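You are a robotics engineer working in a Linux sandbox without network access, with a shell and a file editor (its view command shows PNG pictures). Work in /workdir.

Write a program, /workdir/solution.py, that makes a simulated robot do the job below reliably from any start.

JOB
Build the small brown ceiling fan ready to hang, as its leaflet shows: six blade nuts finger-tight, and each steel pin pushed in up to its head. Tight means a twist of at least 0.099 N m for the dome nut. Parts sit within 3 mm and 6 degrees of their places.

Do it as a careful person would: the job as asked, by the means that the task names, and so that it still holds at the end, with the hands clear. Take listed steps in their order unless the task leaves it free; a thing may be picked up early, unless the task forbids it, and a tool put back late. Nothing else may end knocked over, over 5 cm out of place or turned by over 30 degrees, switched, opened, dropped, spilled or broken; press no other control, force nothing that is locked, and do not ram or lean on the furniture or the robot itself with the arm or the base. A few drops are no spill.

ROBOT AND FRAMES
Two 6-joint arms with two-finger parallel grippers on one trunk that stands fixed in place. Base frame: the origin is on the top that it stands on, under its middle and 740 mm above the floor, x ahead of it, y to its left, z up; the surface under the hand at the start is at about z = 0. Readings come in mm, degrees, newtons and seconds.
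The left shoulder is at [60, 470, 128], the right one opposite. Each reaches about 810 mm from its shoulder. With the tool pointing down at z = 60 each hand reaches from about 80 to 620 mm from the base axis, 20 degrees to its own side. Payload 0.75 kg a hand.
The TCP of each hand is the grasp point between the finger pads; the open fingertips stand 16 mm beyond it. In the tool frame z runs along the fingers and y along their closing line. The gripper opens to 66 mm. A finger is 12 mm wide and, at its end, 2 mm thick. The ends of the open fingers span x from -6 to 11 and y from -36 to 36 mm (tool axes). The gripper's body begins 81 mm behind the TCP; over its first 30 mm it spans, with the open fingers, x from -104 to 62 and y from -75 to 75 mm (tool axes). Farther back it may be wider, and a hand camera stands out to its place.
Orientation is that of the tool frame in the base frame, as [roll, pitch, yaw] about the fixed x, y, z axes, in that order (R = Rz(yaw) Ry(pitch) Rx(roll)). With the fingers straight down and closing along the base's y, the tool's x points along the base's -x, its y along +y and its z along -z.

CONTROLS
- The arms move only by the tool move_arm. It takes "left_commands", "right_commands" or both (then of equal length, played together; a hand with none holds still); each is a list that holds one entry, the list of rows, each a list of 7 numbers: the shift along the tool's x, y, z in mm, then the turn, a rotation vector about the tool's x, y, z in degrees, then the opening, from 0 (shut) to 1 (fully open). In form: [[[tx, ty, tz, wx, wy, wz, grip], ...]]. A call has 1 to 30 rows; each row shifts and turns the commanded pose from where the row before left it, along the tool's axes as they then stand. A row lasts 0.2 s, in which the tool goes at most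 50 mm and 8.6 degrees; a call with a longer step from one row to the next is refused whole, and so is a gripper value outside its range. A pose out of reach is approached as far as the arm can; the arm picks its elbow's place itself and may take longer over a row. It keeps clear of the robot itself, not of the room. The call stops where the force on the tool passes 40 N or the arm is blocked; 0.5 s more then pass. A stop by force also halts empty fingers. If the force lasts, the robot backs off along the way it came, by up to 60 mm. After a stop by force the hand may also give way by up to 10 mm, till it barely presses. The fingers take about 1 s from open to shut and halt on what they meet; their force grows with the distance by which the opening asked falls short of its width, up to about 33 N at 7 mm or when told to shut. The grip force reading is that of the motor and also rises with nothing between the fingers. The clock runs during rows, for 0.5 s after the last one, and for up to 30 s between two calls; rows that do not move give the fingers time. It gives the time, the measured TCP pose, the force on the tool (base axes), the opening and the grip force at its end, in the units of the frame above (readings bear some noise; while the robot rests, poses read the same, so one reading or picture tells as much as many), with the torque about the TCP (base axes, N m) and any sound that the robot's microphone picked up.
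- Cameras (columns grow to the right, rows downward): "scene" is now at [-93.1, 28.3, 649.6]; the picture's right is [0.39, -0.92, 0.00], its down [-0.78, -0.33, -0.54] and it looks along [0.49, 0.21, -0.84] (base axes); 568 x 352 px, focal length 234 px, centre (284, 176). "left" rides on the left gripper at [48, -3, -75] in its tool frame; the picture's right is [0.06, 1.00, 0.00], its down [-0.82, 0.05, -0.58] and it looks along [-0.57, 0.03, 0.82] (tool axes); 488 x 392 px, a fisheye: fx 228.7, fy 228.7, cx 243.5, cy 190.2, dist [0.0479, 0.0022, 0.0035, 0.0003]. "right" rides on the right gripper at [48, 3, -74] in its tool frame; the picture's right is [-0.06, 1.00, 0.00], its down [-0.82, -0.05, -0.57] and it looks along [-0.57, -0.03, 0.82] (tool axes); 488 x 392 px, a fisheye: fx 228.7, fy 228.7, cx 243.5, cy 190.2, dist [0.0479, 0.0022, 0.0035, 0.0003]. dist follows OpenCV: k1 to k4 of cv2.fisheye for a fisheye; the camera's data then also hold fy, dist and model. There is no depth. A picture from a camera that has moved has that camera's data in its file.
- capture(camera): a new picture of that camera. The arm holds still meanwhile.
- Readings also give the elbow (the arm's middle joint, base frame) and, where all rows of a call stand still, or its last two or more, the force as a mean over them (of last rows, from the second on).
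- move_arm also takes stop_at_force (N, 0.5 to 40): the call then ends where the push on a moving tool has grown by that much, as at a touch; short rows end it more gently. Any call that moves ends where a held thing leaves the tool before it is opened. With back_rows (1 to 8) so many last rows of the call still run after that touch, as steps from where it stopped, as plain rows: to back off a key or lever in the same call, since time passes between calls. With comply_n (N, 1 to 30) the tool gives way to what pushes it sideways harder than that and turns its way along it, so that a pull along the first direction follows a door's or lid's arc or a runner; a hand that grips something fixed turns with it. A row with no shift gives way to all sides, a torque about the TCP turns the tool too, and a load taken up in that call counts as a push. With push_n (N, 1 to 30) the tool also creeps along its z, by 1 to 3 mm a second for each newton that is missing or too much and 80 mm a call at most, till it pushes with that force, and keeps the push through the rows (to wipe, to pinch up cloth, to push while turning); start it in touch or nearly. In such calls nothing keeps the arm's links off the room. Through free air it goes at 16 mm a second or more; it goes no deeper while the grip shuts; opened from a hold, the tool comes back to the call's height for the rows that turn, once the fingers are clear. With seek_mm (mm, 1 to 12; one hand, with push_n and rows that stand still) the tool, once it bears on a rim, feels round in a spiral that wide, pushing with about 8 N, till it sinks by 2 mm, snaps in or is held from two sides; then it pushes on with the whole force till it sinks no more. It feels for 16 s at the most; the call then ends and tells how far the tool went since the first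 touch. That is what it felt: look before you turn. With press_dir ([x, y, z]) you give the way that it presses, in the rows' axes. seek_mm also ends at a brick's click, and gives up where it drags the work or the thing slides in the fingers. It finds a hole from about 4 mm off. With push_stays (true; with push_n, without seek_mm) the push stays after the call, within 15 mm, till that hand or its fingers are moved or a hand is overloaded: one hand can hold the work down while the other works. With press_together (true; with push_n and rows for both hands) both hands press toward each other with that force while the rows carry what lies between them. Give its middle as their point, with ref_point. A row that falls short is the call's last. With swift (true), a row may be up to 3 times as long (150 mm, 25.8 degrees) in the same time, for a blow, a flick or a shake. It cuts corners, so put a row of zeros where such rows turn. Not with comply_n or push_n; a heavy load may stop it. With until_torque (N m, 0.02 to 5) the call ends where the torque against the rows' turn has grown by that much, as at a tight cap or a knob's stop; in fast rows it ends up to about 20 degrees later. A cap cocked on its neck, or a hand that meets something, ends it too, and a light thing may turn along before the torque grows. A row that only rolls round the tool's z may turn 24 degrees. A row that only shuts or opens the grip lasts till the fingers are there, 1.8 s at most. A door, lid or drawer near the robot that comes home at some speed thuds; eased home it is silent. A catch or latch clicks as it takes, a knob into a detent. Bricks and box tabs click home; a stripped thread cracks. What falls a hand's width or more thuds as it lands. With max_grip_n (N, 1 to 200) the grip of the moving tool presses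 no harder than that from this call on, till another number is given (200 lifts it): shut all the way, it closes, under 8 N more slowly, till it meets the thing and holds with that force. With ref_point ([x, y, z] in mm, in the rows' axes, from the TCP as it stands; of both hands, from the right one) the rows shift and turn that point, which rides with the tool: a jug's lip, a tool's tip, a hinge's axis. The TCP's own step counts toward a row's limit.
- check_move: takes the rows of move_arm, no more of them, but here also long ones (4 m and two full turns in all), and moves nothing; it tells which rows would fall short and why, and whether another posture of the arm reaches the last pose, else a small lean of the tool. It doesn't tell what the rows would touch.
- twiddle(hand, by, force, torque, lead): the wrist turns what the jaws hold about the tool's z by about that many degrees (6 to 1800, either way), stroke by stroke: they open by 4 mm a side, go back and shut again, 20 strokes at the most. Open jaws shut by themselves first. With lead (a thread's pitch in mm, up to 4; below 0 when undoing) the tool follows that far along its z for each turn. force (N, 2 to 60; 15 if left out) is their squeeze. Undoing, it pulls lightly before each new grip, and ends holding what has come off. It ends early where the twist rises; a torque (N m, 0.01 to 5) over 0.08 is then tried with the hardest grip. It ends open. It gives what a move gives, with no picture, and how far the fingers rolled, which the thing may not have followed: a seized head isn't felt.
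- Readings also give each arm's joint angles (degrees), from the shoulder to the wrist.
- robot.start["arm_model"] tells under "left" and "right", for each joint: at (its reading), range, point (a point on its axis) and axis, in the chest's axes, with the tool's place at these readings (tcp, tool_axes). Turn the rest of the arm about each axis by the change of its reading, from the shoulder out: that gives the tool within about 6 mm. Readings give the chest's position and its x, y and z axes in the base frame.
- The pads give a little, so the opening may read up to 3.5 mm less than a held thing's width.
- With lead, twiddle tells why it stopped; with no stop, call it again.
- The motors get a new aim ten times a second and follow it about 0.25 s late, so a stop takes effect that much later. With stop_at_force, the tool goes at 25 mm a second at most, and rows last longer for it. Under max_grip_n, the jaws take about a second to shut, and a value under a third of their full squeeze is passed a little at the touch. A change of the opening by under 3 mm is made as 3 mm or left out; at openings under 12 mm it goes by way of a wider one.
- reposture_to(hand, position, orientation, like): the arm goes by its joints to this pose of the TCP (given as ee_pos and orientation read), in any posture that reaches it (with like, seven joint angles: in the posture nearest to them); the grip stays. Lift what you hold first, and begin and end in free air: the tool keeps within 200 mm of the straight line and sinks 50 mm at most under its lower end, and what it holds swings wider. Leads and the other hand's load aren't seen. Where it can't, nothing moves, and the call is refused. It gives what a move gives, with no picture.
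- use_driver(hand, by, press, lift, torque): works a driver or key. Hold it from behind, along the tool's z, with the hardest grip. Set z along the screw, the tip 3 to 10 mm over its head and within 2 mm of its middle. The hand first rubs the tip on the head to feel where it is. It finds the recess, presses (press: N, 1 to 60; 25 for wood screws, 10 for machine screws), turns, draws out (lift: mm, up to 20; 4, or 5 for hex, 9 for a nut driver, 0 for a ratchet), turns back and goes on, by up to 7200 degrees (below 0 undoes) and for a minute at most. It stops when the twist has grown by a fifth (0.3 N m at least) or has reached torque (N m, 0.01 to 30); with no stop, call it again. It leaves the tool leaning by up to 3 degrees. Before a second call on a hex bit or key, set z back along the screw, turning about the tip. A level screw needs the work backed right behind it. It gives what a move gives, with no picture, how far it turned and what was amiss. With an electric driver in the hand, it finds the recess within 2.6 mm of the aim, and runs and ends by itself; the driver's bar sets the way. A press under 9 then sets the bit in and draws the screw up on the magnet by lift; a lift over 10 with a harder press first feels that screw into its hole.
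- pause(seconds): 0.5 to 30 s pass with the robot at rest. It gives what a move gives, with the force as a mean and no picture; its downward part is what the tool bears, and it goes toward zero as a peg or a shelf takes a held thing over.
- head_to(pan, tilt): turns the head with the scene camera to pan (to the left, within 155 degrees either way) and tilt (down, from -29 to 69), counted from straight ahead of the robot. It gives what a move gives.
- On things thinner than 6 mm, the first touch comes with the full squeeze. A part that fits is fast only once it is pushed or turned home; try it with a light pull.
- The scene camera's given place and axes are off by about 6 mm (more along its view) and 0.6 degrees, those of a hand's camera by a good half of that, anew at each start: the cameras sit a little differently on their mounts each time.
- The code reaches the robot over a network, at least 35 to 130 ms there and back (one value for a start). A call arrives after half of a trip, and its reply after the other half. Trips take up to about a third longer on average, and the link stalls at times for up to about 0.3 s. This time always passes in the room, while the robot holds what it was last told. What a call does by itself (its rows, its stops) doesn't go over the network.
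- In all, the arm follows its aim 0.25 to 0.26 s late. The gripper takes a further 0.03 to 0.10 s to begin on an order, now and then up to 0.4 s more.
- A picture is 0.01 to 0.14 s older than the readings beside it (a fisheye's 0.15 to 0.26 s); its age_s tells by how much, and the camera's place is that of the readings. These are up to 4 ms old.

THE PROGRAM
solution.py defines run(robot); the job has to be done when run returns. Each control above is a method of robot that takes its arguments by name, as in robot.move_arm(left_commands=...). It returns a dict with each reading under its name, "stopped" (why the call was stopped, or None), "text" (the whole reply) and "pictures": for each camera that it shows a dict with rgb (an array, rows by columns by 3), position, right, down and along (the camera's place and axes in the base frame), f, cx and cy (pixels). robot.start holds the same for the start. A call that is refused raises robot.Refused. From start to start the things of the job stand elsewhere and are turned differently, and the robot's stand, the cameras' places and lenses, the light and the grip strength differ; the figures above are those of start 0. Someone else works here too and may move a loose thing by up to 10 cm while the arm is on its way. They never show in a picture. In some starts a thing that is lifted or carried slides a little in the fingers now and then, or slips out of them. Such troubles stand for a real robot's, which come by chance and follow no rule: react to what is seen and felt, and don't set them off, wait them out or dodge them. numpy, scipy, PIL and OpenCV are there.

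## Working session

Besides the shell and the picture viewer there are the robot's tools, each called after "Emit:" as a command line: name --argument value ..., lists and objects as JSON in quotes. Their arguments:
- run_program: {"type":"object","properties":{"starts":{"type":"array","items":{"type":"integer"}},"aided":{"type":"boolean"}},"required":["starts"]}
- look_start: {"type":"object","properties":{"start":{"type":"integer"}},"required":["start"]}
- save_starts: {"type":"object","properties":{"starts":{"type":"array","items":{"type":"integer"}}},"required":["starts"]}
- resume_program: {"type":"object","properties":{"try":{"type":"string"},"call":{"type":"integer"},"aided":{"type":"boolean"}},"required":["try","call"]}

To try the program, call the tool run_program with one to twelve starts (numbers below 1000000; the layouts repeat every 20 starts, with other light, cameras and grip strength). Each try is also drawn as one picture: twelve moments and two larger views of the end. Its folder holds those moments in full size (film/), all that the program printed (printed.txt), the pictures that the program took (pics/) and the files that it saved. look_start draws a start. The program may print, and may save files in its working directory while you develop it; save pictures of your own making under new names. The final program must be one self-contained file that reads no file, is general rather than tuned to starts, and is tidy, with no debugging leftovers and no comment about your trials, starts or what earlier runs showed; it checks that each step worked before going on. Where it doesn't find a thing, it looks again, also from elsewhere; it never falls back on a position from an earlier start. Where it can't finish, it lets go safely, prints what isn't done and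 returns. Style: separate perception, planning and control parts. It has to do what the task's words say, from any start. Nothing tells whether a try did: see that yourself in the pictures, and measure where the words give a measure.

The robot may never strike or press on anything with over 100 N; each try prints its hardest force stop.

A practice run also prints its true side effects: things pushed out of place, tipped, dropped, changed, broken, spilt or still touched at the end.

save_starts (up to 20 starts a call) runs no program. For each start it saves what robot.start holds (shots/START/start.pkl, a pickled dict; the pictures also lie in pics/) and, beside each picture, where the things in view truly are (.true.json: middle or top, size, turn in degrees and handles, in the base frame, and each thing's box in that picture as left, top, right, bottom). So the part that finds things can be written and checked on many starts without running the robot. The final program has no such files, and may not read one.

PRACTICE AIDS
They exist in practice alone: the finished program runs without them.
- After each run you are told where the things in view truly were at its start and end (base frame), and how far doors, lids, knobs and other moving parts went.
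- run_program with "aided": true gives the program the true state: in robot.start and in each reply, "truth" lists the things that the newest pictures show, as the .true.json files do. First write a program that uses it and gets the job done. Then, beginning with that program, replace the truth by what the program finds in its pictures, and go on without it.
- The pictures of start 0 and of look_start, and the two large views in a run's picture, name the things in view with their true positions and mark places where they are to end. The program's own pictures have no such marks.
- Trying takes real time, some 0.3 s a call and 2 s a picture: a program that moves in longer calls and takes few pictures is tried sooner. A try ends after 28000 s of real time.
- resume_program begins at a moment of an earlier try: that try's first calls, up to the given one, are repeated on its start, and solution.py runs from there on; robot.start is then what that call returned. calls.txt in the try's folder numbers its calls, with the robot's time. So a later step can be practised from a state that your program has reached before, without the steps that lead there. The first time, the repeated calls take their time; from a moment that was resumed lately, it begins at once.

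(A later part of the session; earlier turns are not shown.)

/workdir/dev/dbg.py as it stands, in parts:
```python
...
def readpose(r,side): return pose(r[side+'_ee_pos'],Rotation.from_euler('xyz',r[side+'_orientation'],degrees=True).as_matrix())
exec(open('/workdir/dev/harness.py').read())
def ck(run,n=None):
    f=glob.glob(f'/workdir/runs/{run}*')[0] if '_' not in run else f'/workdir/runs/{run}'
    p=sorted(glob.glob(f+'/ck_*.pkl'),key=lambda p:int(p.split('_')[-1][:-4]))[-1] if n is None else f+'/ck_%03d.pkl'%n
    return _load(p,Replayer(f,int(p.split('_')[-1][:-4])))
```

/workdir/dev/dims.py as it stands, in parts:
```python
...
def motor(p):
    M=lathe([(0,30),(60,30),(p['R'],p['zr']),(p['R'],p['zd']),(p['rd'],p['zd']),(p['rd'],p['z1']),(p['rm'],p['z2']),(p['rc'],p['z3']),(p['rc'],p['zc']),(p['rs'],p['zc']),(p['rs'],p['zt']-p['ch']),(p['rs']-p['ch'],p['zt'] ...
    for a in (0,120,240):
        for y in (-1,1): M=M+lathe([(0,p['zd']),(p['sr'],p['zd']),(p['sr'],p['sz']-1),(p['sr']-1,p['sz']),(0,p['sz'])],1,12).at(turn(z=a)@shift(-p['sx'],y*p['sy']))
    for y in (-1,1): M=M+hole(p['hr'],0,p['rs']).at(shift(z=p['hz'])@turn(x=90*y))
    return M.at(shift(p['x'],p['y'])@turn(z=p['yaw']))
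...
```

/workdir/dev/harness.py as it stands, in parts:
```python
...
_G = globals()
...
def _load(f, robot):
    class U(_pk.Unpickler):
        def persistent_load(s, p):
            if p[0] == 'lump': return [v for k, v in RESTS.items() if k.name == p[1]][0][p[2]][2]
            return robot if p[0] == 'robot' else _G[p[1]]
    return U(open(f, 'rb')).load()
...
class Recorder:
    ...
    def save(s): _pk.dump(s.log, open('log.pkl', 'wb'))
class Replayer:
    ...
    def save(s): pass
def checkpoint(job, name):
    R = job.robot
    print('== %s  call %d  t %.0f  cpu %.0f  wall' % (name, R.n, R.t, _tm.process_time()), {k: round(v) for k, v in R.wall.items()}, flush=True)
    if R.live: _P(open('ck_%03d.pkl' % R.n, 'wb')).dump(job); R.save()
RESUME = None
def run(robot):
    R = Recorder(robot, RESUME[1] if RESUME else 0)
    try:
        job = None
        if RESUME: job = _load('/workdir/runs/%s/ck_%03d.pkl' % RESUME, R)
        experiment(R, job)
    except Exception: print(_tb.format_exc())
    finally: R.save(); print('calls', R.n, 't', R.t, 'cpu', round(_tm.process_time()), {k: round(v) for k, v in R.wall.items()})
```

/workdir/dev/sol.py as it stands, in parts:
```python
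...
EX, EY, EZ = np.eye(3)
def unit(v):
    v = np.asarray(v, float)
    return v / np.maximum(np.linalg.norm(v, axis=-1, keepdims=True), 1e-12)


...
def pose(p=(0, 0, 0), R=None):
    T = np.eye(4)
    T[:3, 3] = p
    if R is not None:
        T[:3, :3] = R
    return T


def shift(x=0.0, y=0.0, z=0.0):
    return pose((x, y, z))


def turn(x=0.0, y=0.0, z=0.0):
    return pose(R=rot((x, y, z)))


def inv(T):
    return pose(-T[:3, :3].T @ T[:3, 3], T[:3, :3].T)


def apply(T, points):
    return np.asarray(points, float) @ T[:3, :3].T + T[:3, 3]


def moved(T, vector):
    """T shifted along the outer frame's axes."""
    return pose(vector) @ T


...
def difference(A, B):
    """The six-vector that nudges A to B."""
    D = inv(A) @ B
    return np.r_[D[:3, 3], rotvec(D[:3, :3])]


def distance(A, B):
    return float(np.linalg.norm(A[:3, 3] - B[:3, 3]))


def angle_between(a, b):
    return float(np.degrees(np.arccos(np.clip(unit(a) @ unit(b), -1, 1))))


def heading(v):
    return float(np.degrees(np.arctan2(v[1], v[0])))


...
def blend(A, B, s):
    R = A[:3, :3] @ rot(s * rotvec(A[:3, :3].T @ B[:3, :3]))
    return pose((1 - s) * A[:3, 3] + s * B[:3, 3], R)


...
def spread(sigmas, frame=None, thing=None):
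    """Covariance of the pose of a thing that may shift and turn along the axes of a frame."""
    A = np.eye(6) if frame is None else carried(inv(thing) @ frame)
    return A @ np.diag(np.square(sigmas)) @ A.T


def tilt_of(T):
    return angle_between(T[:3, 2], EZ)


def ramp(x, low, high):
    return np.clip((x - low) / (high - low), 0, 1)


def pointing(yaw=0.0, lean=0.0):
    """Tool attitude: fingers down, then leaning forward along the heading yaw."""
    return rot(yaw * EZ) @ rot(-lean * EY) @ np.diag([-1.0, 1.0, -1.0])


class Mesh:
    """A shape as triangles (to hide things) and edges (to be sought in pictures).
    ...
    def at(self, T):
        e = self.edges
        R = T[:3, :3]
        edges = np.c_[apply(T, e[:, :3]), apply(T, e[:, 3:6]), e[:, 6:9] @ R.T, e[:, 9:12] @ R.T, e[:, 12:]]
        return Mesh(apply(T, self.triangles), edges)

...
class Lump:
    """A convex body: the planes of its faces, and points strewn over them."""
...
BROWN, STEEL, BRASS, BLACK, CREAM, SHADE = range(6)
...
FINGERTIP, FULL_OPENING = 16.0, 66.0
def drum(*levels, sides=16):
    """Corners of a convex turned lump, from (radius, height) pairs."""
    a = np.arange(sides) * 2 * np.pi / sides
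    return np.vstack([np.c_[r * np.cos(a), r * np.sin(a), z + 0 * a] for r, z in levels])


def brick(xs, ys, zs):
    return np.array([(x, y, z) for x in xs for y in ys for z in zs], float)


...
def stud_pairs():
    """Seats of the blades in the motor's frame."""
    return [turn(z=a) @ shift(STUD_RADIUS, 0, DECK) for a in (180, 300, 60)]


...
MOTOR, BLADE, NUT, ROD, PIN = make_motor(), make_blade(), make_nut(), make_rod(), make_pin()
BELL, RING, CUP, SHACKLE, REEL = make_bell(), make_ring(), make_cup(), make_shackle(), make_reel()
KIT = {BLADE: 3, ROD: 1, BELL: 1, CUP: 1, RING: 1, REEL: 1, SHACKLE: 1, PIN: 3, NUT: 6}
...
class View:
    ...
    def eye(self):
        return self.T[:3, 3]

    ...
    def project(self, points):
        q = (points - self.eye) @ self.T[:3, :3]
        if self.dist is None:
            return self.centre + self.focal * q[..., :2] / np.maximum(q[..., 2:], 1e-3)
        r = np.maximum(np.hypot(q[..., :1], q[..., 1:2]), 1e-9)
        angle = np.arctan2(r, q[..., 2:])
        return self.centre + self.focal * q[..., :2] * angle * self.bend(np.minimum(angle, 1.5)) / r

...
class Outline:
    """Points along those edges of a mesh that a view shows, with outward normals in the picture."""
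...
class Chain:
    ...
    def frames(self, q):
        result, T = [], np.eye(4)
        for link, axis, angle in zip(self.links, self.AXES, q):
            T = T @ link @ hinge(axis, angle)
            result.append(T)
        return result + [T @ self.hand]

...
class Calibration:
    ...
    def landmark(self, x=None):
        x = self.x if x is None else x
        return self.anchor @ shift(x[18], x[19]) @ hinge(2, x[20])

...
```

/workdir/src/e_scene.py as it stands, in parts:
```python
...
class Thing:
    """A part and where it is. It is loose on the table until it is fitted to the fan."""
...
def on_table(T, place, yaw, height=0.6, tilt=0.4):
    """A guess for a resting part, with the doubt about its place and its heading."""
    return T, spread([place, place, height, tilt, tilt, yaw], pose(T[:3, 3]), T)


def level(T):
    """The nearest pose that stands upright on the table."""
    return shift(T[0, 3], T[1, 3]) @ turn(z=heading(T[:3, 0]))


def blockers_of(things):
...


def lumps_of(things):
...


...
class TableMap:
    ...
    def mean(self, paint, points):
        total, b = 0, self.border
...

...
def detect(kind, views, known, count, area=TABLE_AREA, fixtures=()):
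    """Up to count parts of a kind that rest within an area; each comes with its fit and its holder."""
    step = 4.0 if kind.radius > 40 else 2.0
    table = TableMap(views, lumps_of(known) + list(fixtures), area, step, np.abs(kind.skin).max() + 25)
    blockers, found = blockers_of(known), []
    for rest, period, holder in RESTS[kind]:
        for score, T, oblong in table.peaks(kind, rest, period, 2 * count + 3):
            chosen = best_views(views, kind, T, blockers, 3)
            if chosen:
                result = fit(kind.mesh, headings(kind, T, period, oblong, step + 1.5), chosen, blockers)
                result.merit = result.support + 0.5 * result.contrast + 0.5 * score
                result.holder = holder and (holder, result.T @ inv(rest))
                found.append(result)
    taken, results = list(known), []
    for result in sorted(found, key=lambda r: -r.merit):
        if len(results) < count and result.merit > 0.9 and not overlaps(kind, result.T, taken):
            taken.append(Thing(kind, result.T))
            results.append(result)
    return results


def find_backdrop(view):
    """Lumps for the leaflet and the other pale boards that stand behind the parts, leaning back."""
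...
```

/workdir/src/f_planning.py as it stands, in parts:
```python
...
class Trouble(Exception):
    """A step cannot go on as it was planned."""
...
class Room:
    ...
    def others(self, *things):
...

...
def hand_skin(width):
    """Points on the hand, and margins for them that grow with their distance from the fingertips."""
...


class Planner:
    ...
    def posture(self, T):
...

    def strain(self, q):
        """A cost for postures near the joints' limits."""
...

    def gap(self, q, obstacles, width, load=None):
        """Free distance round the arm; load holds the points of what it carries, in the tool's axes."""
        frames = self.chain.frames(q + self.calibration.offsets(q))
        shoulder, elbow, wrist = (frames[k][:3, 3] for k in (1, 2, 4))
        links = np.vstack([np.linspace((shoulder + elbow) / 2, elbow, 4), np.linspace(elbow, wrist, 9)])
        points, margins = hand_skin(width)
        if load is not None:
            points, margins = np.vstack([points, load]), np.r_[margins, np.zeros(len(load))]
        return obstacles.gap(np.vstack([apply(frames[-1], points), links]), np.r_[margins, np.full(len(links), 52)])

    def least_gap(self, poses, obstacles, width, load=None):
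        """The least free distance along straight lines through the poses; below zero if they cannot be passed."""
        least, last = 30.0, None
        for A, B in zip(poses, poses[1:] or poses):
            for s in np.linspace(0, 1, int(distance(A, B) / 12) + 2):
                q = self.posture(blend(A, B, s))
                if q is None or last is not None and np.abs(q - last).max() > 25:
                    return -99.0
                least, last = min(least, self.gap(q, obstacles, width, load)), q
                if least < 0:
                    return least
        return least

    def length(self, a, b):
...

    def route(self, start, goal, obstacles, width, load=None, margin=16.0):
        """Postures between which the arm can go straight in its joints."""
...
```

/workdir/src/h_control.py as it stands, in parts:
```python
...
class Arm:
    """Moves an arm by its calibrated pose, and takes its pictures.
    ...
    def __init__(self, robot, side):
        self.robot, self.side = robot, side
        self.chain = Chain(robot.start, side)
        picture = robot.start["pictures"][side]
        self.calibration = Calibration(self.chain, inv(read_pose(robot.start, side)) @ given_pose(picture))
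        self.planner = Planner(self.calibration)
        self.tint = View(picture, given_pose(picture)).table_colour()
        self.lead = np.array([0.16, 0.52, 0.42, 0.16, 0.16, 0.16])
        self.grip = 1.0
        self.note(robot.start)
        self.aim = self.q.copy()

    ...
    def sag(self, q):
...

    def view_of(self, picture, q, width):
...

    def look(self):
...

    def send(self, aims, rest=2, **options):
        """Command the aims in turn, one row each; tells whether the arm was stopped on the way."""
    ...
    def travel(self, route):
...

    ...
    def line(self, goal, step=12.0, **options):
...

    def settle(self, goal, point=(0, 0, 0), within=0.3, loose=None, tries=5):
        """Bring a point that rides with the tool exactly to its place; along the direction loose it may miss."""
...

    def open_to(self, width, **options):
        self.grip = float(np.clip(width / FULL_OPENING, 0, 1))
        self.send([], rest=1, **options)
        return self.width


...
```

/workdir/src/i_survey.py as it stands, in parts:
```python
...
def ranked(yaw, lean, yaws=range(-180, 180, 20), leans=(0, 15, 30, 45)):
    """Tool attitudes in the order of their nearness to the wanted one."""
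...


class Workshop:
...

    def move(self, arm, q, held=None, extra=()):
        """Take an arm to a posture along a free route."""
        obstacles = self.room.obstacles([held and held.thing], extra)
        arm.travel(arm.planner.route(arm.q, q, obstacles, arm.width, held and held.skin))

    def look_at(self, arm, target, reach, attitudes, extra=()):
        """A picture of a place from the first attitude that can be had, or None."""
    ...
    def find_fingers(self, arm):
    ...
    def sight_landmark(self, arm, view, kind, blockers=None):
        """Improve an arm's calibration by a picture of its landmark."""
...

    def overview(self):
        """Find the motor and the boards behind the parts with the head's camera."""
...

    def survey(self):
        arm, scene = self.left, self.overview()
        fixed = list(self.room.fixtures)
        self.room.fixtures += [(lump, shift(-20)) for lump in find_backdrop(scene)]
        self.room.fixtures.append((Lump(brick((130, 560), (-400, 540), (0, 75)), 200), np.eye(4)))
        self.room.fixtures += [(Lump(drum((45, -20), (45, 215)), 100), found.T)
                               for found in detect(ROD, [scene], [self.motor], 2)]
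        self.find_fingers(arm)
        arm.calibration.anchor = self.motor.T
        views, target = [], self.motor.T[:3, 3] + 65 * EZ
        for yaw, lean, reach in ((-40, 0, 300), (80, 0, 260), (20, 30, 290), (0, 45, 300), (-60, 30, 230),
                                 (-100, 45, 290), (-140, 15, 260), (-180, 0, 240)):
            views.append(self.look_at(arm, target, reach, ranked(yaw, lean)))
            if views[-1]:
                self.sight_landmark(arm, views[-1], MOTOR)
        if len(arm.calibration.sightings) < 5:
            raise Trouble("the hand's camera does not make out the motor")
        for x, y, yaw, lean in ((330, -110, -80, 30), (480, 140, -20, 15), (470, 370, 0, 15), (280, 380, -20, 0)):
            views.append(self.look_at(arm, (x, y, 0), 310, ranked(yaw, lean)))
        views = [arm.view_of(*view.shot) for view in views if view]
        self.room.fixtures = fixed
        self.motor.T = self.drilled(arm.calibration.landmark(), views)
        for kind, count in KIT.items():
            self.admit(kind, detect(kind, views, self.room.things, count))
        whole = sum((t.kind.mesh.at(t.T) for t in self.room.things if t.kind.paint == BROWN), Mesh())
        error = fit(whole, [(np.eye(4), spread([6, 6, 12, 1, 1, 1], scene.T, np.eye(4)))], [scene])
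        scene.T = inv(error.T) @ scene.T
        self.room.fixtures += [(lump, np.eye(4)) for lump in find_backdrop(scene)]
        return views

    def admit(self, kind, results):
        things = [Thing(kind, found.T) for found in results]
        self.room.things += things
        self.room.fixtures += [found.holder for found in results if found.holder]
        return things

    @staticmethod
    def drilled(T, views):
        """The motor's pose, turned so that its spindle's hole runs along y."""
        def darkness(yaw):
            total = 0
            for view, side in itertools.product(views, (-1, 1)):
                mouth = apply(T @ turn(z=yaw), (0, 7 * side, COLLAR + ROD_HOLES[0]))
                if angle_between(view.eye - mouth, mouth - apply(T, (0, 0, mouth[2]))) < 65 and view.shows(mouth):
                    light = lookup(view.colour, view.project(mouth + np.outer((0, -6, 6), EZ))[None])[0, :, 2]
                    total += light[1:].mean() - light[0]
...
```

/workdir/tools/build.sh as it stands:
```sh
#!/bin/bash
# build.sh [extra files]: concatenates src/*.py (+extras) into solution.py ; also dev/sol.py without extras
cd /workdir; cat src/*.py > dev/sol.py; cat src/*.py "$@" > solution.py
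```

```bash
cd /workdir && cat > src/g_grasps.py <<'E'


# ======================================================================================
# Planning: how to hold a part so that it can be taken at one place and left at another
# ======================================================================================

APPROACH, LIFT = 45.0, 45.0


class Grasp:
    """A way to hold a part whose width between the pads is known.

    The tool has a yaw and a lean in the part's frame, and the point lies depth beyond its TCP and pad along its x.
    A grasp that does not mount is good for moving the part on the table only.
    """

    def __init__(self, point, yaw, lean, depth, width, cost, mounts=True, pad=4.0, slack=12.0):
        self.T = pose(point, pointing(yaw, lean)) @ shift(-pad, 0, -depth)
        self.width, self.opening, self.cost, self.mounts = width, width + slack, cost, mounts


def tips_over(height, lean):
    """The height of the fingertips' middle when their lower corner is at that height."""
    return height + 5.2 * abs(np.sin(np.radians(lean)))


def both_ways(*leans):
    return [sign * lean for lean in leans for sign in (1, -1)]


GRASPS = {
    BLADE: [Grasp((50, 0, tips_over(3, lean)), yaw, lean, 16, 21, abs(lean) / 30 + yaw / 180, yaw == 0, slack=16)
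            for yaw in (0, 180) for lean in [0] + both_ways(10, 20, 30)],
    NUT: [Grasp((0, 0, 1.8), 0, 0, 16, 13, 0, pad=0)]
    + [Grasp((0, 0, tips_over(1.2, lean)), 0, lean, 14.5, 13, abs(lean) / 30, False, slack=10)
       for lean in (15, 25, 35, 45, -15, -30)],
    ROD: [Grasp((0, 0, 180), 90, lean, 6, 20, abs(lean - 15) / 30) for lean in (5, 15, 25, 35)],
    PIN: [Grasp((0, 0, -4.2), 0, lean, 16, 12.5, abs(lean - 143) / 20, slack=10) for lean in (130, 137, 143, 148)],
    BELL: [Grasp((0, 0, 60.5), 0, lean, 9, 34, abs(lean - 60) / 40 if lean > 0 else 0.8)
           for lean in (52, 60, 68, -48, -56)]
    + [Grasp((0, 0, tips_over(54, lean)), 0, lean, 16, 34, 0.3, False) for lean in (0, 25)],
    RING: [Grasp((0, 0, 7), 0, lean, 13, 36, abs(lean - 50) / 40) for lean in (44, 50, 55)]
    + [Grasp((0, 0, tips_over(1.5, lean)), 0, lean, 16, 36, 0.3, False) for lean in (0, 25, -25)],
    CUP: [Grasp((8 * np.sign(lean), side * 42, 44), 0, lean, 16, 4, abs(lean - 45) / 40 if lean > 0 else 0.8, slack=12)
          for side in (-1, 1) for lean in (35, 45, 55, -40)]
    + [Grasp((0, 42, 41), 0, 0, 16, 4, 0.3, False, slack=12)],
    SHACKLE: [Grasp((0, 0, 50), 0, lean, 9, 28, abs(lean - 35) / 40, abs(lean) > 15)
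              for lean in (0, 25, 35, 45, 55, -25, -40)],
    REEL: [Grasp((0, 0, 0), 0, lean, 11, 30, abs(abs(lean) - 65) / 60) for lean in both_ways(*range(35, 146, 10))],
}


class Place:
    """A pose at which a part is taken or left; turns about its z by the period do as well (0: by any angle).

    The way leads out of a fit, in the room's axes. A part that lies free has none.
    """

    def __init__(self, T, period, way=None):
        self.T, self.period, self.way = T, period, way


class Stance:
    """A grasp at a place: the poses of the part and of the tool, and the way by which the two leave together."""

    def __init__(self, grasp, T, way, cost):
        self.grasp, self.T, self.tool, self.way, self.cost = grasp, T, T @ grasp.T, way, cost


def reachable_stances(planner, place, grasp, near):
    points, margins = hand_skin(grasp.opening)
    for angle in np.arange(0, 360, place.period or 15):
        T = place.T @ turn(z=angle)
        tool = T @ grasp.T
        roll = abs(angle_between(tool[:3, 1], EZ) - 90)
        if tool[2, 2] > 0 or place.way is None and roll > 8 or (apply(tool, points)[:, 2] - margins).min() < -1.5:
            continue
        ways = [LIFT * EZ, 3 * EZ - APPROACH * tool[:3, 2]] if place.way is None else [place.way]
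        for rank, way in enumerate(ways):
            postures = [planner.posture(X) for X in (tool, moved(tool, way), tool @ shift(z=-APPROACH))]
            if all(q is not None for q in postures):
                cost = np.mean([planner.strain(q) for q in postures]) * 2 + planner.length(postures[0], near) / 1500
                yield Stance(grasp, T, way, cost + roll / 30 + 0.5 * rank)


def best_stance(planner, kind, places, grasp, obstacles, near):
    """The cheapest stance with a free way for the open hand and for the loaded one, or None."""
    best, load = None, apply(inv(grasp.T), kind.skin)
    options = [s for place in places for s in reachable_stances(planner, place, grasp, near)]
    for s in sorted(options, key=lambda s: s.cost):
        if best and s.cost >= best.cost:
            break
        away = moved(s.tool, s.way)
        gap = planner.least_gap([s.tool, s.tool @ shift(z=-APPROACH)], obstacles, grasp.opening)
        if gap >= 0:
            gap = min(gap, planner.least_gap([s.tool, away], obstacles, grasp.width))
        if gap >= 0 and planner.least_gap([blend(s.tool, away, 0.8), away], obstacles, grasp.width, load) >= 0:
            s.cost += 2 * ramp(gap, 8, 0) ** 2
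            best = s if best is None or s.cost < best.cost else best
    return best


def plan_transfer(planner, kind, start, ends, obstacles, near):
    """The stances in which to take a part and to leave it at one of the ends, or None."""
    best, least = None, np.inf
    for grasp in sorted(GRASPS[kind], key=lambda g: g.cost):
        if grasp.cost + 0.5 < least and (grasp.mounts or ends[0].way is None):
            first = best_stance(planner, kind, [start], grasp, obstacles, near)
            last = first and best_stance(planner, kind, ends, grasp, obstacles, planner.posture(first.tool))
            if last and grasp.cost + first.cost + last.cost < least:
                best, least = (first, last), grasp.cost + first.cost + last.cost
    return best
E
python - <<'E'
s=open('/workdir/src/f_planning.py').read()
s=s.replace('''    def gap(self, q, obstacles, width, load=None):''','''    def gap(self, q, obstacles, width, load=None, table=True):''')
s=s.replace('''        return obstacles.gap(np.vstack([apply(frames[-1], points), links]), np.r_[margins, np.full(len(links), 52)])''','''        points, margins = np.vstack([apply(frames[-1], points), links]), np.r_[margins, np.full(len(links), 52)]
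        return obstacles.gap(points, margins, table=table)''')
s=s.replace('''        """The least free distance along straight lines through the poses; below zero if they cannot be passed."""''','''        """The least distance to things along straight lines through the poses; below zero if there is no way."""''')
s=s.replace("min(least, self.gap(q, obstacles, width, load)), q","min(least, self.gap(q, obstacles, width, load, table=False)), q")
open('/workdir/src/f_planning.py','w').write(s)
s=open('/workdir/src/i_survey.py').read()
s=s.replace('''    def move(self, arm, q, held=None, extra=()):
        """Take an arm to a posture along a free route."""
        obstacles = self.room.obstacles([held and held.thing], extra)
        arm.travel(arm.planner.route(arm.q, q, obstacles, arm.width, held and held.skin))
''','''    def move(self, arm, q, extra=()):
        """Take an arm to a posture along a free route."""
        obstacles = self.room.obstacles([arm.hold and arm.hold.thing], extra)
        width = arm.width if arm.hold else max(arm.width, arm.grip * FULL_OPENING)
        arm.travel(arm.planner.route(arm.q, q, obstacles, width, arm.hold and arm.hold.skin))
''')
a=s.index("    def survey(self):"); b=s.index("    @staticmethod\n    def drilled")
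s=s[:a]+'''    def survey(self):
        arm, room, scene = self.left, self.room, self.overview()
        unknown = [(lump, shift(-20)) for lump, _ in find_backdrop(scene)]
        unknown.append((Lump(brick((130, 560), (-400, 540), (0, 75)), 200), np.eye(4)))
        unknown += [(Lump(drum((45, -20), (45, 215)), 100), found.T) for found in detect(ROD, [scene], [self.motor], 2)]
        self.find_fingers(arm)
        arm.calibration.anchor = self.motor.T
        views, target = [], self.motor.T[:3, 3] + 65 * EZ
        for yaw, lean, reach in ((-40, 0, 300), (80, 0, 260), (20, 30, 290), (0, 45, 300), (-60, 30, 230),
                                 (-100, 45, 290), (-140, 15, 260), (-180, 0, 240)):
            views.append(self.look_at(arm, target, reach, ranked(yaw, lean), unknown))
            if views[-1]:
                self.sight_landmark(arm, views[-1], MOTOR)
        if len(arm.calibration.sightings) < 5:
            raise Trouble("the hand's camera does not make out the motor")
        for x, y, yaw, lean in ((330, -110, -80, 30), (480, 140, -20, 15), (470, 370, 0, 15), (280, 380, -20, 0)):
            views.append(self.look_at(arm, (x, y, 0), 310, ranked(yaw, lean), unknown))
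        views = [arm.view_of(*view.shot) for view in views if view]
        self.motor.T = self.drilled(arm.calibration.landmark(), views)
        room.boards = find_backdrop(scene)
        for kind, count in KIT.items():
            self.admit(kind, detect(kind, views, room.things, count, fixtures=room.fixtures + room.boards))
        whole = sum((t.kind.mesh.at(t.T) for t in room.things if t.kind.paint == BROWN), Mesh())
        error = fit(whole, [(np.eye(4), spread([6, 6, 12, 1, 1, 1], scene.T, np.eye(4)))], [scene])
        scene.T = inv(error.T) @ scene.T
        room.boards = find_backdrop(scene)
        return views

    def admit(self, kind, results):
        things = [Thing(kind, found.T) for found in results]
        self.room.things += things
        self.room.holders += [found.holder for found in results if found.holder]
        return things

'''+s[b:]
open('/workdir/src/i_survey.py','w').write(s)
s=open('/workdir/src/h_control.py').read()
s=s.replace("        self.grip = 1.0\n","        self.grip, self.hold = 1.0, None\n")
s=s.replace('''    def open_to(self''','''    def relax(self):
        """Stop pressing: aim at where the arm is."""
        self.send([self.q + self.sag(self.q)], rest=0)

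    def open_to(self''')
open('/workdir/src/h_control.py','w').write(s)
s=open('/workdir/src/e_scene.py').read()
s=s.replace('''                result.holder = holder and (holder, result.T @ inv(rest))
''','''                base = level(result.T @ inv(rest))
                result.T, result.holder = base @ rest, holder and (holder, base)
''')
open('/workdir/src/e_scene.py','w').write(s)
E
cat > src/j_handling.py <<'E'


# ======================================================================================
# Control: taking, carrying and leaving parts under the eye of the hand's camera
# ======================================================================================

class Hold:
    """A part in the fingers: its pose in the tool's axes, and the opening that it makes."""

    def __init__(self, thing, grasp, T, width):
        self.thing, self.grasp, self.T, self.width = thing, grasp, T, width

    @property
    def skin(self):
        return apply(self.T, self.thing.kind.skin)


class Handling(Workshop):
    """Moves parts about."""

    def go_to(self, arm, tool):
        q = arm.planner.posture(tool)
        if q is None:
            raise Trouble("a pose is out of reach")
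        self.move(arm, q)

    def see_loose(self, thing, view):
        """Fit a resting part near where it is thought to be."""
        guesses = [on_table(thing.T, 2.5, 0.1 if not thing.kind.period and tilt_of(thing.T) < 5 else 4)]
        return fit(thing.kind.mesh, guesses, [view], blockers_of(self.room.others(thing)))

    def see_held(self, arm, view):
        hold, tool = arm.hold, arm.tool
        guess, pads = tool @ hold.T, tool @ shift(4, 0, 8)
        guesses = [(guess, spread(sigmas, pads, guess)) for sigmas in ([1, 0.5, 1, 1, 2.5, 1], [3, 0.6, 4, 1.5, 7, 1.5])]
        found = fit(hold.thing.kind.mesh, guesses, [view])
        if found.support > 0.45:
            hold.T = inv(tool) @ found.T
        hold.thing.T = tool @ hold.T
        return found

    def see_fan(self, arm, view):
        """How the fan seems to be moved in this picture, by the errors that the arm has here."""
        fitted = [t for t in self.room.things if t.fitted]
        mesh = sum((t.kind.mesh.at(t.T) for t in fitted), Mesh())
        doubt = spread([0.8] * 3 + [0.2] * 3, view.T, np.eye(4))
        found = fit(mesh, [(np.eye(4), doubt)], [view], blockers_of(self.room.others(*fitted)))
        return found.T if found.support > 0.45 else np.eye(4)

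    def take(self, arm, thing, stance):
        grasp = stance.grasp
        turning = inv(thing.T) @ stance.T
        arm.grip = grasp.opening / FULL_OPENING
        self.go_to(arm, stance.tool @ shift(z=-APPROACH))
        found = self.see_loose(thing, arm.look())
        thing.T = found.T
        tool = thing.T @ turning @ grasp.T
        arm.line(tool @ shift(z=-14))
        arm.settle(tool @ shift(z=-14), (0, 0, 12), 0.6, tool[:3, 2])
        arm.line(tool, 5)
        arm.settle(tool, (0, 0, 12), 0.5)
        thing.T = thing.T @ turning
        width = arm.open_to(0)
        arm.hold = Hold(thing, grasp, inv(arm.tool) @ thing.T, width)
        arm.line(moved(arm.tool, stance.way), 8)
        self.see_held(arm, arm.look())

    def align(self, arm, T, way, point, reference=None):
        """Hold the part at the end of a way out of its place, as pictures show the two. Gives that place."""
        for _ in range(3):
            view = arm.look()
            self.see_held(arm, view)
            goal = (reference or self.see_fan)(arm, view) @ T
            tool = moved(goal, way) @ inv(arm.hold.T)
            rider = apply(arm.hold.T, point)
            miss = np.linalg.norm(np.cross(apply(tool, rider) - apply(arm.tool, rider), unit(way)))
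            far = distance(tool, arm.tool) > 3
            if far:
                arm.line(tool, 6)
            arm.settle(tool, rider, 0.25, unit(way))
            if miss < 0.8 and not far:
                break
        return goal

    def let_go(self, arm):
        hold, arm.hold = arm.hold, None
        hold.thing.T = arm.tool @ hold.T
        arm.relax()
        arm.open_to(hold.grasp.opening)
        arm.line(arm.tool @ shift(z=-APPROACH), 8)
E
python - <<'E'
s=open('/workdir/dev/harness.py').read()
s=s.replace("RESUME = None\n",'''    _sheets(R)
_fit0, _SHOTS, _ROBOT, TRACE = fit, [], [None], [True]
def fit(mesh, guesses, views, blockers=None, keep=2):
    import sys
    r = _fit0(mesh, guesses, views, blockers, keep)
    who = sys._getframe(1).f_code.co_name
    if TRACE[0] and len(views) == 1 and hasattr(views[0], 'shot') and who not in ('detect', 'sight_landmark'):
        v, n = views[0], _ROBOT[0].n if _ROBOT[0] else 0
        g = guesses[0][0]; tool = v.T @ inv(_MOUNT[0]); p = tool @ shift(0, 0, 12)
        d = difference(p, r.T @ inv(g) @ p)
        text = '%s s%.2f n%d c%.2f' % (who, r.support, r.count, r.contrast)
        print('   #%d %s  moved(tool axes) %s' % (n, text, d))
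        if not _SHOTS or _SHOTS[-1][0] is not v.rgb: _SHOTS.append([v.rgb, n, [], []])
        o = Outline(v, mesh, r.T, np.zeros((0, 3, 3)) if blockers is None else blockers, 1500)
        _SHOTS[-1][2].append(v.project(apply(r.T, o.local))); _SHOTS[-1][3].append(text)
    return r
_MOUNT = [pose((48, -3, -75), Rotation.from_matrix(np.array([[0.06, 1, 0], [-0.82, 0.05, -0.58], [-0.57, 0.03, 0.82]]).T).as_matrix())]
def _sheets(R, out='.'):
    while _SHOTS:
        part = _SHOTS[:12]; del _SHOTS[:12]; M = np.zeros((520 * -(-len(part) // 4), 2000, 3), np.uint8)
        for k, (rgb, n, pts, texts) in enumerate(part):
            s = 1.9; A = np.array([[-s, 0, 250 + s * 243], [0, -s, 260 + s * 125]])
            im = cv2.warpAffine(rgb[..., ::-1].copy(), A, (500, 520), flags=cv2.INTER_CUBIC)
            for j, (P, t) in enumerate(zip(pts, texts)):
                col = [(0, 255, 0), (255, 255, 0), (255, 0, 255), (0, 0, 255)][j % 4]
                for p in P @ A[:, :2].T + A[:, 2]: cv2.circle(im, tuple(p.round().astype(int)), 0, col, -1)
                cv2.putText(im, '#%d %s' % (n, t), (3, 14 + 15 * j), 0, .45, col)
            M[k // 4 * 520:k // 4 * 520 + 520, k % 4 * 500:k % 4 * 500 + 500] = im
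        cv2.imwrite('%s/dbg_%03d.jpg' % (out, part[0][1]), M, [1, 92])
def truth(job, name=None):
    T = job.robot.truth or []
    for t in T:
        if name is None or name in t['name']: print('     truth', t['name'], t['centre'], 'yaw', t['yaw'], 'tilt', t['tilt'], {k: v for k, v in t.items() if k not in ('name', 'centre', 'yaw', 'tilt', 'size', 'foot_top_z', 'box')})
def state(arm, text=''):
    r = arm.reply; s = arm.side
    print('   @%d %s tool %s width %.1f gripF %.1f F %s Tq %s lag %s' % (_ROBOT[0].n, text, arm.tool[:3, 3], arm.width, r[s + '_grip_force'], r[s + '_wrist_force'], r[s + '_torque'], arm.aim - arm.q))
_settle0 = Arm.settle
def _settle(self, *a, **k):
    n = _ROBOT[0].n if _ROBOT[0] else 0; r = _settle0(self, *a, **k)
    if _ROBOT[0]: print('   settle %d calls -> %.2f' % (_ROBOT[0].n - n, r))
    return r
Arm.settle = _settle
RESUME = None
''')
s=s.replace("    R = Recorder(robot, RESUME[1] if RESUME else 0)\n","    R = _ROBOT[0] = Recorder(robot, RESUME[1] if RESUME else 0)\n")
s=s.replace("    finally: R.save(); print","    finally: _sheets(R); R.save(); print")
s=s.replace("        if RESUME: job = _load('/workdir/runs/%s/ck_%03d.pkl' % RESUME, R)\n","        if RESUME: job = _load('/workdir/runs/%s/ck_%03d.pkl' % RESUME, R); job.__class__ = _G.get('Job', Handling)\n")
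open('/workdir/dev/harness.py','w').write(s)
E
cat > /tmp/a.py <<'E'
exec(open('/workdir/dev/dbg.py').read())
job=ck('010'); R=job.robot; job.__class__=Handling
room=job.room; room.holders=[]; room.boards=room.fixtures[6:]; room.boards=[b for b in room.boards if b[0].radius>100]; room.fixtures=room.fixtures[:6]
room.things=[job.motor]
for a in (job.left,job.right): a.hold=None
for kind,count in KIT.items(): job.admit(kind,detect(kind,job.views,room.things,count,fixtures=room.fixtures+room.boards))
for t in room.things: print(t.kind.name,t.middle,round(heading(t.T[:3,0])))
M=job.motor.T
def pinplace(z): return Place(M@shift(0,14,z)@turn(x=90),0,M[:3,1]*48)
goals={BLADE:[Place(M@stud_pairs()[0],360,30*EZ)],NUT:[Place(M@stud_pairs()[0]@shift(0,22.25,10),0,25*EZ)],ROD:[Place(M@shift(z=110),180,40*EZ)],PIN:[pinplace(125)],
 BELL:[Place(M@shift(z=97),0,215*EZ)],RING:[Place(M@shift(z=163),0,150*EZ)],CUP:[Place(M@shift(z=175),0,138*EZ)],SHACKLE:[Place(M@shift(z=272),180,40*EZ)],REEL:[Place(M@shift(z=322)@turn(x=a),0,35*EZ) for a in (90,-90)]}
arm=job.left
for t in room.things[1:]:
    t0=time.time()
    rod=[x for x in room.things if x.kind is ROD][0]
    extra=lumps_of([Thing(ROD,M@shift(z=110))]) if t.kind in (PIN,BELL,RING,CUP,SHACKLE,REEL) else []
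    if t.kind is REEL: extra+=lumps_of([Thing(SHACKLE,M@shift(z=272))])
    p=plan_transfer(arm.planner,t.kind,Place(t.T,t.kind.period),goals[t.kind],room.obstacles([t]+([rod] if extra else []),extra),arm.q)
    print(t.kind.name,t.middle,'%.1fs'%(time.time()-t0),p and [(round(s.cost,2),round(angle_between(s.tool[:3,2],-EZ)),round(heading(-s.tool[:3,0])),arm.planner.posture(s.tool).round()) for s in p])
E
python /tmp/a.py
```

```text
motor [342.32 151.5   69.  ] 0
blade [317.36  -3.33   8.25] -1
blade [ 351.37 -113.1     8.25] 3
blade [ 490.55 -232.33    8.25] -2
rod [392.01 491.38 105.  ] 77
bell canopy [226.92 324.85  33.  ] 0
cup canopy [268.26 458.39  27.  ] 0
trim ring [361.68 344.42   6.  ] 0
reel [437.17 336.66  23.  ] -1
shackle [387.43 403.32  30.5 ] 31
pin [447.98 412.47  14.3 ] 0
pin [528.34 412.    14.3 ] 3
pin [488.39 412.33  14.3 ] 5
nut [504.25 231.25   7.5 ] 52
nut [476.21 298.39   7.5 ] 0
nut [480.12 197.79   7.5 ] 21
nut [398.4 210.4   7.5] 0
nut [514.85  49.16   7.5 ] -4
nut [415.01 103.18   7.5 ] 14
blade [317.36  -3.33   8.25] 0.1s [(np.float64(0.77), 0, -1, array([-67.,  38.,  73.,  -1.,  71., -64.])), (np.float64(0.43), 0, 180, array([-63.,   5., 111.,  -1.,  66., 119.]))]
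blade [ 351.37 -113.1     8.25] 0.0s None
blade [ 490.55 -232.33    8.25] 0.0s None
rod [392.01 491.38 105.  ] 0.0s [(np.float64(0.19), 15, -13, array([  7., -14., 112.,  -6.,  69.,  23.])), (np.float64(0.53), 15, -90, array([-43.,   7.,  69., -12.,  95.,  47.]))]
bell canopy [226.92 324.85  33.  ] 1.5s None
cup canopy [268.26 458.39  27.  ] 1.5s None
trim ring [361.68 344.42   6.  ] 0.2s None
reel [437.17 336.66  23.  ] 0.8s [(np.float64(1.36), 25, 89, array([ -30.,   25.,   97.,   22.,   74., -127.])), (np.float64(2.29), 25, -90, array([-39.,   4.,  68., -20.,  93.,  49.]))]
shackle [387.43 403.32  30.5 ] 0.1s [(np.float64(0.63), 35, 31, array([-29.,  -3., 137.,  51.,  41., -98.])), (np.float64(0.33), 35, 0, array([-62.,   1.,  76.,  30.,  88., -58.]))]
pin [447.98 412.47  14.3 ] 0.3s [(np.float64(1.98), 53, -90, array([ 19.,  29., 106., -52.,  78., 139.])), (np.float64(1.49), 53, -90, array([-25.,   0., 124., -68.,  54., 110.]))]
pin [528.34 412.    14.3 ] 0.3s [(np.float64(2.01), 53, -87, array([ 16.,  38.,  88., -54.,  79., 128.])), (np.float64(1.53), 53, -90, array([-25.,   0., 124., -68.,  54., 110.]))]
pin [488.39 412.33  14.3 ] 0.3s [(np.float64(1.99), 53, -85, array([ 18.,  32., 100., -55.,  76., 133.])), (np.float64(1.5), 53, -90, array([-25.,   0., 124., -68.,  54., 110.]))]
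nut [504.25 231.25   7.5 ] 0.3s [(np.float64(0.56), 0, -128, array([-28.,  37.,  76.,  -1.,  69., 101.])), (np.float64(1.22), 0, 180, array([-58.,  12.,  99.,  -1.,  71., 124.]))]
nut [476.21 298.39   7.5 ] 0.3s [(np.float64(0.32), 0, -60, array([-22.,  27.,  93.,  -1.,  62.,  40.])), (np.float64(1.2), 0, -90, array([-58.,  12.,  99.,  -1.,  71.,  34.]))]
nut [480.12 197.79   7.5 ] 0.3s [(np.float64(0.46), 0, -159, array([-33.,  36.,  77.,  -1.,  69., 128.])), (np.float64(1.2), 0, 180, array([-58.,  12.,  99.,  -1.,  71., 124.]))]
nut [398.4 210.4   7.5] 0.0s None
nut [514.85  49.16   7.5 ] 0.0s None
nut [415.01 103.18   7.5 ] 0.0s None
```

```bash
cd /workdir && cat > dev/x1.py <<'E'
RESUME = ('010_start0', 24)
def experiment(R, job):
    room=job.room; room.holders=[]; room.boards=[b for b in room.fixtures[6:] if b[0].radius>100]; room.fixtures=room.fixtures[:6]
    room.things=[job.motor]
    for a in (job.left,job.right): a.hold=None
    for kind,count in KIT.items(): job.admit(kind,detect(kind,job.views,room.things,count,fixtures=room.fixtures+room.boards))
    del job.views
    arm=job.left; M=job.motor.T
    blade=max((t for t in room.things if t.kind is BLADE),key=lambda t:t.T[1,3])
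    place=Place(M@stud_pairs()[0],360,30*EZ)
    a,b=plan_transfer(arm.planner,BLADE,Place(blade.T,360),[place],room.obstacles([blade]),arm.q)
    job.take(arm,blade,a); state(arm,'taken'); truth(job,'blade'); print(arm.hold.T, blade.middle)
    checkpoint(job,'blade taken')
    job.go_to(arm,moved(b.T,b.way)@inv(arm.hold.T))
    goal=job.align(arm,b.T,20*EZ,(0,0,0)); state(arm,'aligned'); truth(job,'blade')
    checkpoint(job,'blade aligned')
    for h in (14,8,2,-2):
        arm.line(moved(goal,h*EZ)@inv(arm.hold.T),3,touching=True); state(arm,h); print(difference(goal,arm.tool@arm.hold.T))
    job.see_held(arm,arm.look()); truth(job,'blade')
    job.let_go(arm); state(arm,'let go')
    v=arm.look(); truth(job,'blade'); blade.T=goal; f=job.see_loose(blade,v); print(difference(goal,f.T))
    blade.fitted=True
    checkpoint(job,'blade on')
E
tools/build.sh dev/harness.py dev/x1.py
```

```text
(no output)
```

Emit:
resume_program --try "010_start0" --call 24 --aided true

```text
start 0: the program ran to its end; ended at 129 s after 48 calls; force stops 0; side effects: none; picture: runs/011_start0/film.png
truly, at the start (base frame, mm): short fan blade middle [310.0, -4.0, 8.0], turned -1.0 degrees; short fan blade middle [344.0, -115.0, 8.0], turned 2.0 degrees; short fan blade middle [482.0, -231.0, 8.0], turned -1.0 degrees; down rod middle [385.0, 490.0, 105.0], turned -90.0 degrees; steel pin middle [440.0, 410.0, 15.0], turned -177.0 degrees; bell canopy middle [220.0, 323.0, 33.0], turned -90.0 degrees; trim ring middle [355.0, 342.0, 6.0], turned -76.0 degrees; cup canopy middle [261.0, 456.0, 27.0], turned -79.0 degrees; shackle middle [380.0, 401.0, 31.0], turned -59.0 degrees; steel pin middle [480.0, 410.0, 15.0], turned -3.0 degrees; rubber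 reel middle [430.0, 335.0, 23.0], turned 0.0 degrees; steel pin middle [520.0, 410.0, 15.0], turned -177.0 degrees; dome nut middle [393.0, 209.0, 8.0], turned -83.0 degrees; dome nut middle [468.0, 296.0, 8.0], turned -92.0 degrees; dome nut middle [497.0, 230.0, 8.0], turned -88.0 degrees; dome nut middle [474.0, 196.0, 8.0], turned -126.0 degrees
truly, at the end (base frame, mm): short fan blade middle [157.0, 150.0, 66.0], turned 180.0 degrees; short fan blade middle [344.0, -115.0, 8.0], turned 2.0 degrees; short fan blade middle [482.0, -231.0, 8.0], turned -1.0 degrees; down rod middle [385.0, 490.0, 105.0], turned -90.0 degrees; bell canopy middle [220.0, 323.0, 33.0], turned -90.0 degrees; trim ring middle [355.0, 342.0, 6.0], turned -76.0 degrees; cup canopy middle [261.0, 456.0, 27.0], turned -79.0 degrees; shackle middle [380.0, 401.0, 31.0], turned -59.0 degrees; steel pin middle [520.0, 410.0, 15.0], turned -177.0 degrees; dome nut middle [468.0, 296.0, 8.0], turned -92.0 degrees; dome nut middle [497.0, 230.0, 8.0], turned -88.0 degrees; dome nut middle [474.0, 196.0, 8.0], turned -126.0 degrees; dome nut middle [407.0, 90.0, 8.0], turned -67.0 degrees; studded fan motor middle [335.0, 150.0, 84.0], turned -90.0 degrees; red lead middle [295.0, -522.0, 3.0]; black lead middle [295.0, -400.0, 3.0]
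.35 -0.14 -0.02  0.03]
   settle 5 calls -> 0.11
   #52 see_held s0.83 n439 c0.44  moved(tool axes) [-0.02  0.    0.   -0.2   0.05  0.01]
   #52 see_fan s0.97 n38 c0.97  moved(tool axes) [-0.63  0.96 -0.13 -0.17 -0.05  0.08]
   settle 5 calls -> 0.73
   #58 see_held s0.83 n439 c0.44  moved(tool axes) [0.02 0.   0.03 0.03 0.05 0.  ]
   #58 see_fan s0.96 n39 c0.98  moved(tool axes) [-0.37  0.74 -0.04 -0.15 -0.03  0.05]
   settle 5 calls -> 1.01
   @63 aligned tool [220.63 152.32 109.63] width 21.2 gripF 32.8 F [-0.9, 0.0, 0.0] Tq [0.11, 0.05, 0.04] lag [ 0.12  0.21  0.21  0.16 -0.14 -0.13]
     truth short fan blade [157.0, 152.0, 98.0] yaw 180.0 tilt 1 {}
     truth short fan blade [344.0, -115.0, 8.0] yaw 2.0 tilt 0 {}
     truth short fan blade [482.0, -231.0, 8.0] yaw -1.0 tilt 0 {}
== blade aligned  call 63  t 117  cpu 12  wall {'move_arm': 55, 'capture': 7}
   @64 14 tool [220.1  152.14 105.94] width 21.2 gripF 33.5 F [0.3, -0.4, 5.1] Tq [0.21, -0.2, -0.02] lag [ 0.13  0.72  0.17 -0.29  0.19  0.23]
[-0.47 -0.29 16.36  0.49  0.37  0.34]
   @65 8 tool [220.16 151.49  99.3 ] width 21.2 gripF 33.4 F [0.7, -1.5, 0.9] Tq [0.03, -0.02, -0.09] lag [ 0.12  0.52  0.28 -0.18  0.2  -0.12]
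[-0.49  0.92  9.62  0.47  0.27 -0.27]
   @66 2 tool [220.33 151.53  93.96] width 21.2 gripF 31.9 F [1.6, -1.9, 2.1] Tq [0.13, -0.05, -0.12] lag [ 0.04  0.54  0.39 -0.07  0.01 -0.58]
[-0.63  0.86  4.19  0.47  0.17 -0.28]
   @67 -2 tool [220.28 151.84  89.95] width 21.2 gripF 33.0 F [1.4, -1.2, 2.2] Tq [0.04, -0.08, -0.05] lag [-0.15  0.6   0.32  0.    0.04 -0.58]
[-0.64  0.72  0.36  0.37  0.37 -0.5 ]
   #68 see_held s0.79 n431 c0.37  moved(tool axes) [ 0.28  0.16  0.03 -0.73  4.37 -0.24]
     truth short fan blade [157.0, 151.0, 74.0] yaw 180.0 tilt 5 {}
     truth short fan blade [344.0, -115.0, 8.0] yaw 2.0 tilt 0 {}
     truth short fan blade [482.0, -231.0, 8.0] yaw -1.0 tilt 0 {}
   @71 let go tool [218.99 154.29 135.56] width 37.1 gripF 0.2 F [-0.2, -1.1, -3.5] Tq [-0.11, -0.09, 0.03] lag [ 0.16 -0.83 -0.42  0.16  0.16 -0.19]
     truth short fan blade [157.0, 150.0, 66.0] yaw 180.0 tilt 9 {}
     truth short fan blade [344.0, -115.0, 8.0] yaw 2.0 tilt 0 {}
     truth short fan blade [482.0, -231.0, 8.0] yaw -1.0 tilt 0 {}
   #72 see_loose s0.55 n642 c0.18  moved(tool axes) [-0.54 -0.85  0.5  -0.52  0.91  0.58]
[-0.29  0.16  0.39  0.52  0.94 -0.54]
== blade on  call 72  t 129  cpu 12  wall {'move_arm': 68, 'capture': 9}
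calls 72 t 128.8 cpu 12 {'move_arm': 68, 'capture': 9}
```

```bash
cd /workdir; head -40 runs/011_start0/printed.txt; ls runs/011_start0
```

```text
   #27 see_loose s0.79 n650 c0.59  moved(tool axes) [ 0.89 -0.57 -0.67 -0.19 -0.11  0.37]
   settle 5 calls -> 1.22
   settle 5 calls -> 0.71
   #42 see_held s0.83 n440 c0.53  moved(tool axes) [-0.09  0.64 -2.1  -1.2   0.18  0.22]
   @42 taken tool [260.05  -1.38  58.27] width 21.2 gripF 32.4 F [0.7, -2.8, -3.1] Tq [-0.13, 0.01, 0.02] lag [ 0.   -1.08 -0.38 -0.19  0.14 -0.19]
     truth short fan blade [309.0, -2.0, 46.0] yaw -1.0 tilt 1 {}
     truth short fan blade [344.0, -115.0, 8.0] yaw 2.0 tilt 0 {}
     truth short fan blade [482.0, -231.0, 8.0] yaw -1.0 tilt 0 {}
[[-1.    0.    0.01 53.37]
 [ 0.    1.   -0.01  0.36]
 [-0.01 -0.01 -1.   17.94]
 [ 0.    0.    0.    1.  ]] [316.55  -2.35  48.66]
== blade taken  call 42  t 84  cpu 11  wall {'move_arm': 26, 'capture': 2}
   #45 see_held s0.83 n442 c0.43  moved(tool axes) [ 0.23  0.1   0.64  2.46  0.   -0.03]
   #45 see_fan s0.95 n40 c0.97  moved(tool axes) [-0.29  0.87 -0.35 -0.14 -0.02  0.03]
   settle 5 calls -> 0.11
   #52 see_held s0.83 n439 c0.44  moved(tool axes) [-0.02  0.    0.   -0.2   0.05  0.01]
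   #52 see_fan s0.97 n38 c0.97  moved(tool axes) [-0.63  0.96 -0.13 -0.17 -0.05  0.08]
   settle 5 calls -> 0.73
   #58 see_held s0.83 n439 c0.44  moved(tool axes) [0.02 0.   0.03 0.03 0.05 0.  ]
   #58 see_fan s0.96 n39 c0.98  moved(tool axes) [-0.37  0.74 -0.04 -0.15 -0.03  0.05]
   settle 5 calls -> 1.01
   @63 aligned tool [220.63 152.32 109.63] width 21.2 gripF 32.8 F [-0.9, 0.0, 0.0] Tq [0.11, 0.05, 0.04] lag [ 0.12  0.21  0.21  0.16 -0.14 -0.13]
     truth short fan blade [157.0, 152.0, 98.0] yaw 180.0 tilt 1 {}
     truth short fan blade [344.0, -115.0, 8.0] yaw 2.0 tilt 0 {}
     truth short fan blade [482.0, -231.0, 8.0] yaw -1.0 tilt 0 {}
== blade aligned  call 63  t 117  cpu 12  wall {'move_arm': 55, 'capture': 7}
   @64 14 tool [220.1  152.14 105.94] width 21.2 gripF 33.5 F [0.3, -0.4, 5.1] Tq [0.21, -0.2, -0.02] lag [ 0.13  0.72  0.17 -0.29  0.19  0.23]
[-0.47 -0.29 16.36  0.49  0.37  0.34]
   @65 8 tool [220.16 151.49  99.3 ] width 21.2 gripF 33.4 F [0.7, -1.5, 0.9] Tq [0.03, -0.02, -0.09] lag [ 0.12  0.52  0.28 -0.18  0.2  -0.12]
[-0.49  0.92  9.62  0.47  0.27 -0.27]
   @66 2 tool [220.33 151.53  93.96] width 21.2 gripF 31.9 F [1.6, -1.9, 2.1] Tq [0.13, -0.05, -0.12] lag [ 0.04  0.54  0.39 -0.07  0.01 -0.58]
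[-0.63  0.86  4.19  0.47  0.17 -0.28]
   @67 -2 tool [220.28 151.84  89.95] width 21.2 gripF 33.0 F [1.4, -1.2, 2.2] Tq [0.04, -0.08, -0.05] lag [-0.15  0.6   0.32  0.    0.04 -0.58]
[-0.64  0.72  0.36  0.37  0.37 -0.5 ]
   #68 see_held s0.79 n431 c0.37  moved(tool axes) [ 0.28  0.16  0.03 -0.73  4.37 -0.24]
     truth short fan blade [157.0, 151.0, 74.0] yaw 180.0 tilt 5 {}
     truth short fan blade [344.0, -115.0, 8.0] yaw 2.0 tilt 0 {}
     truth short fan blade [482.0, -231.0, 8.0] yaw -1.0 tilt 0 {}
   @71 let go tool [218.99 154.29 135.56] width 37.1 gripF 0.2 F [-0.2, -1.1, -3.5] Tq [-0.11, -0.09, 0.03] lag [ 0.16 -0.83 -0.42  0.16  0.16 -0.19]
calls.txt
ck_042.pkl
ck_063.pkl
ck_072.pkl
dbg_027.jpg
dbg_045.jpg
dbg_068.jpg
film
film.png
log.pkl
pics
printed.txt
solution.py
```

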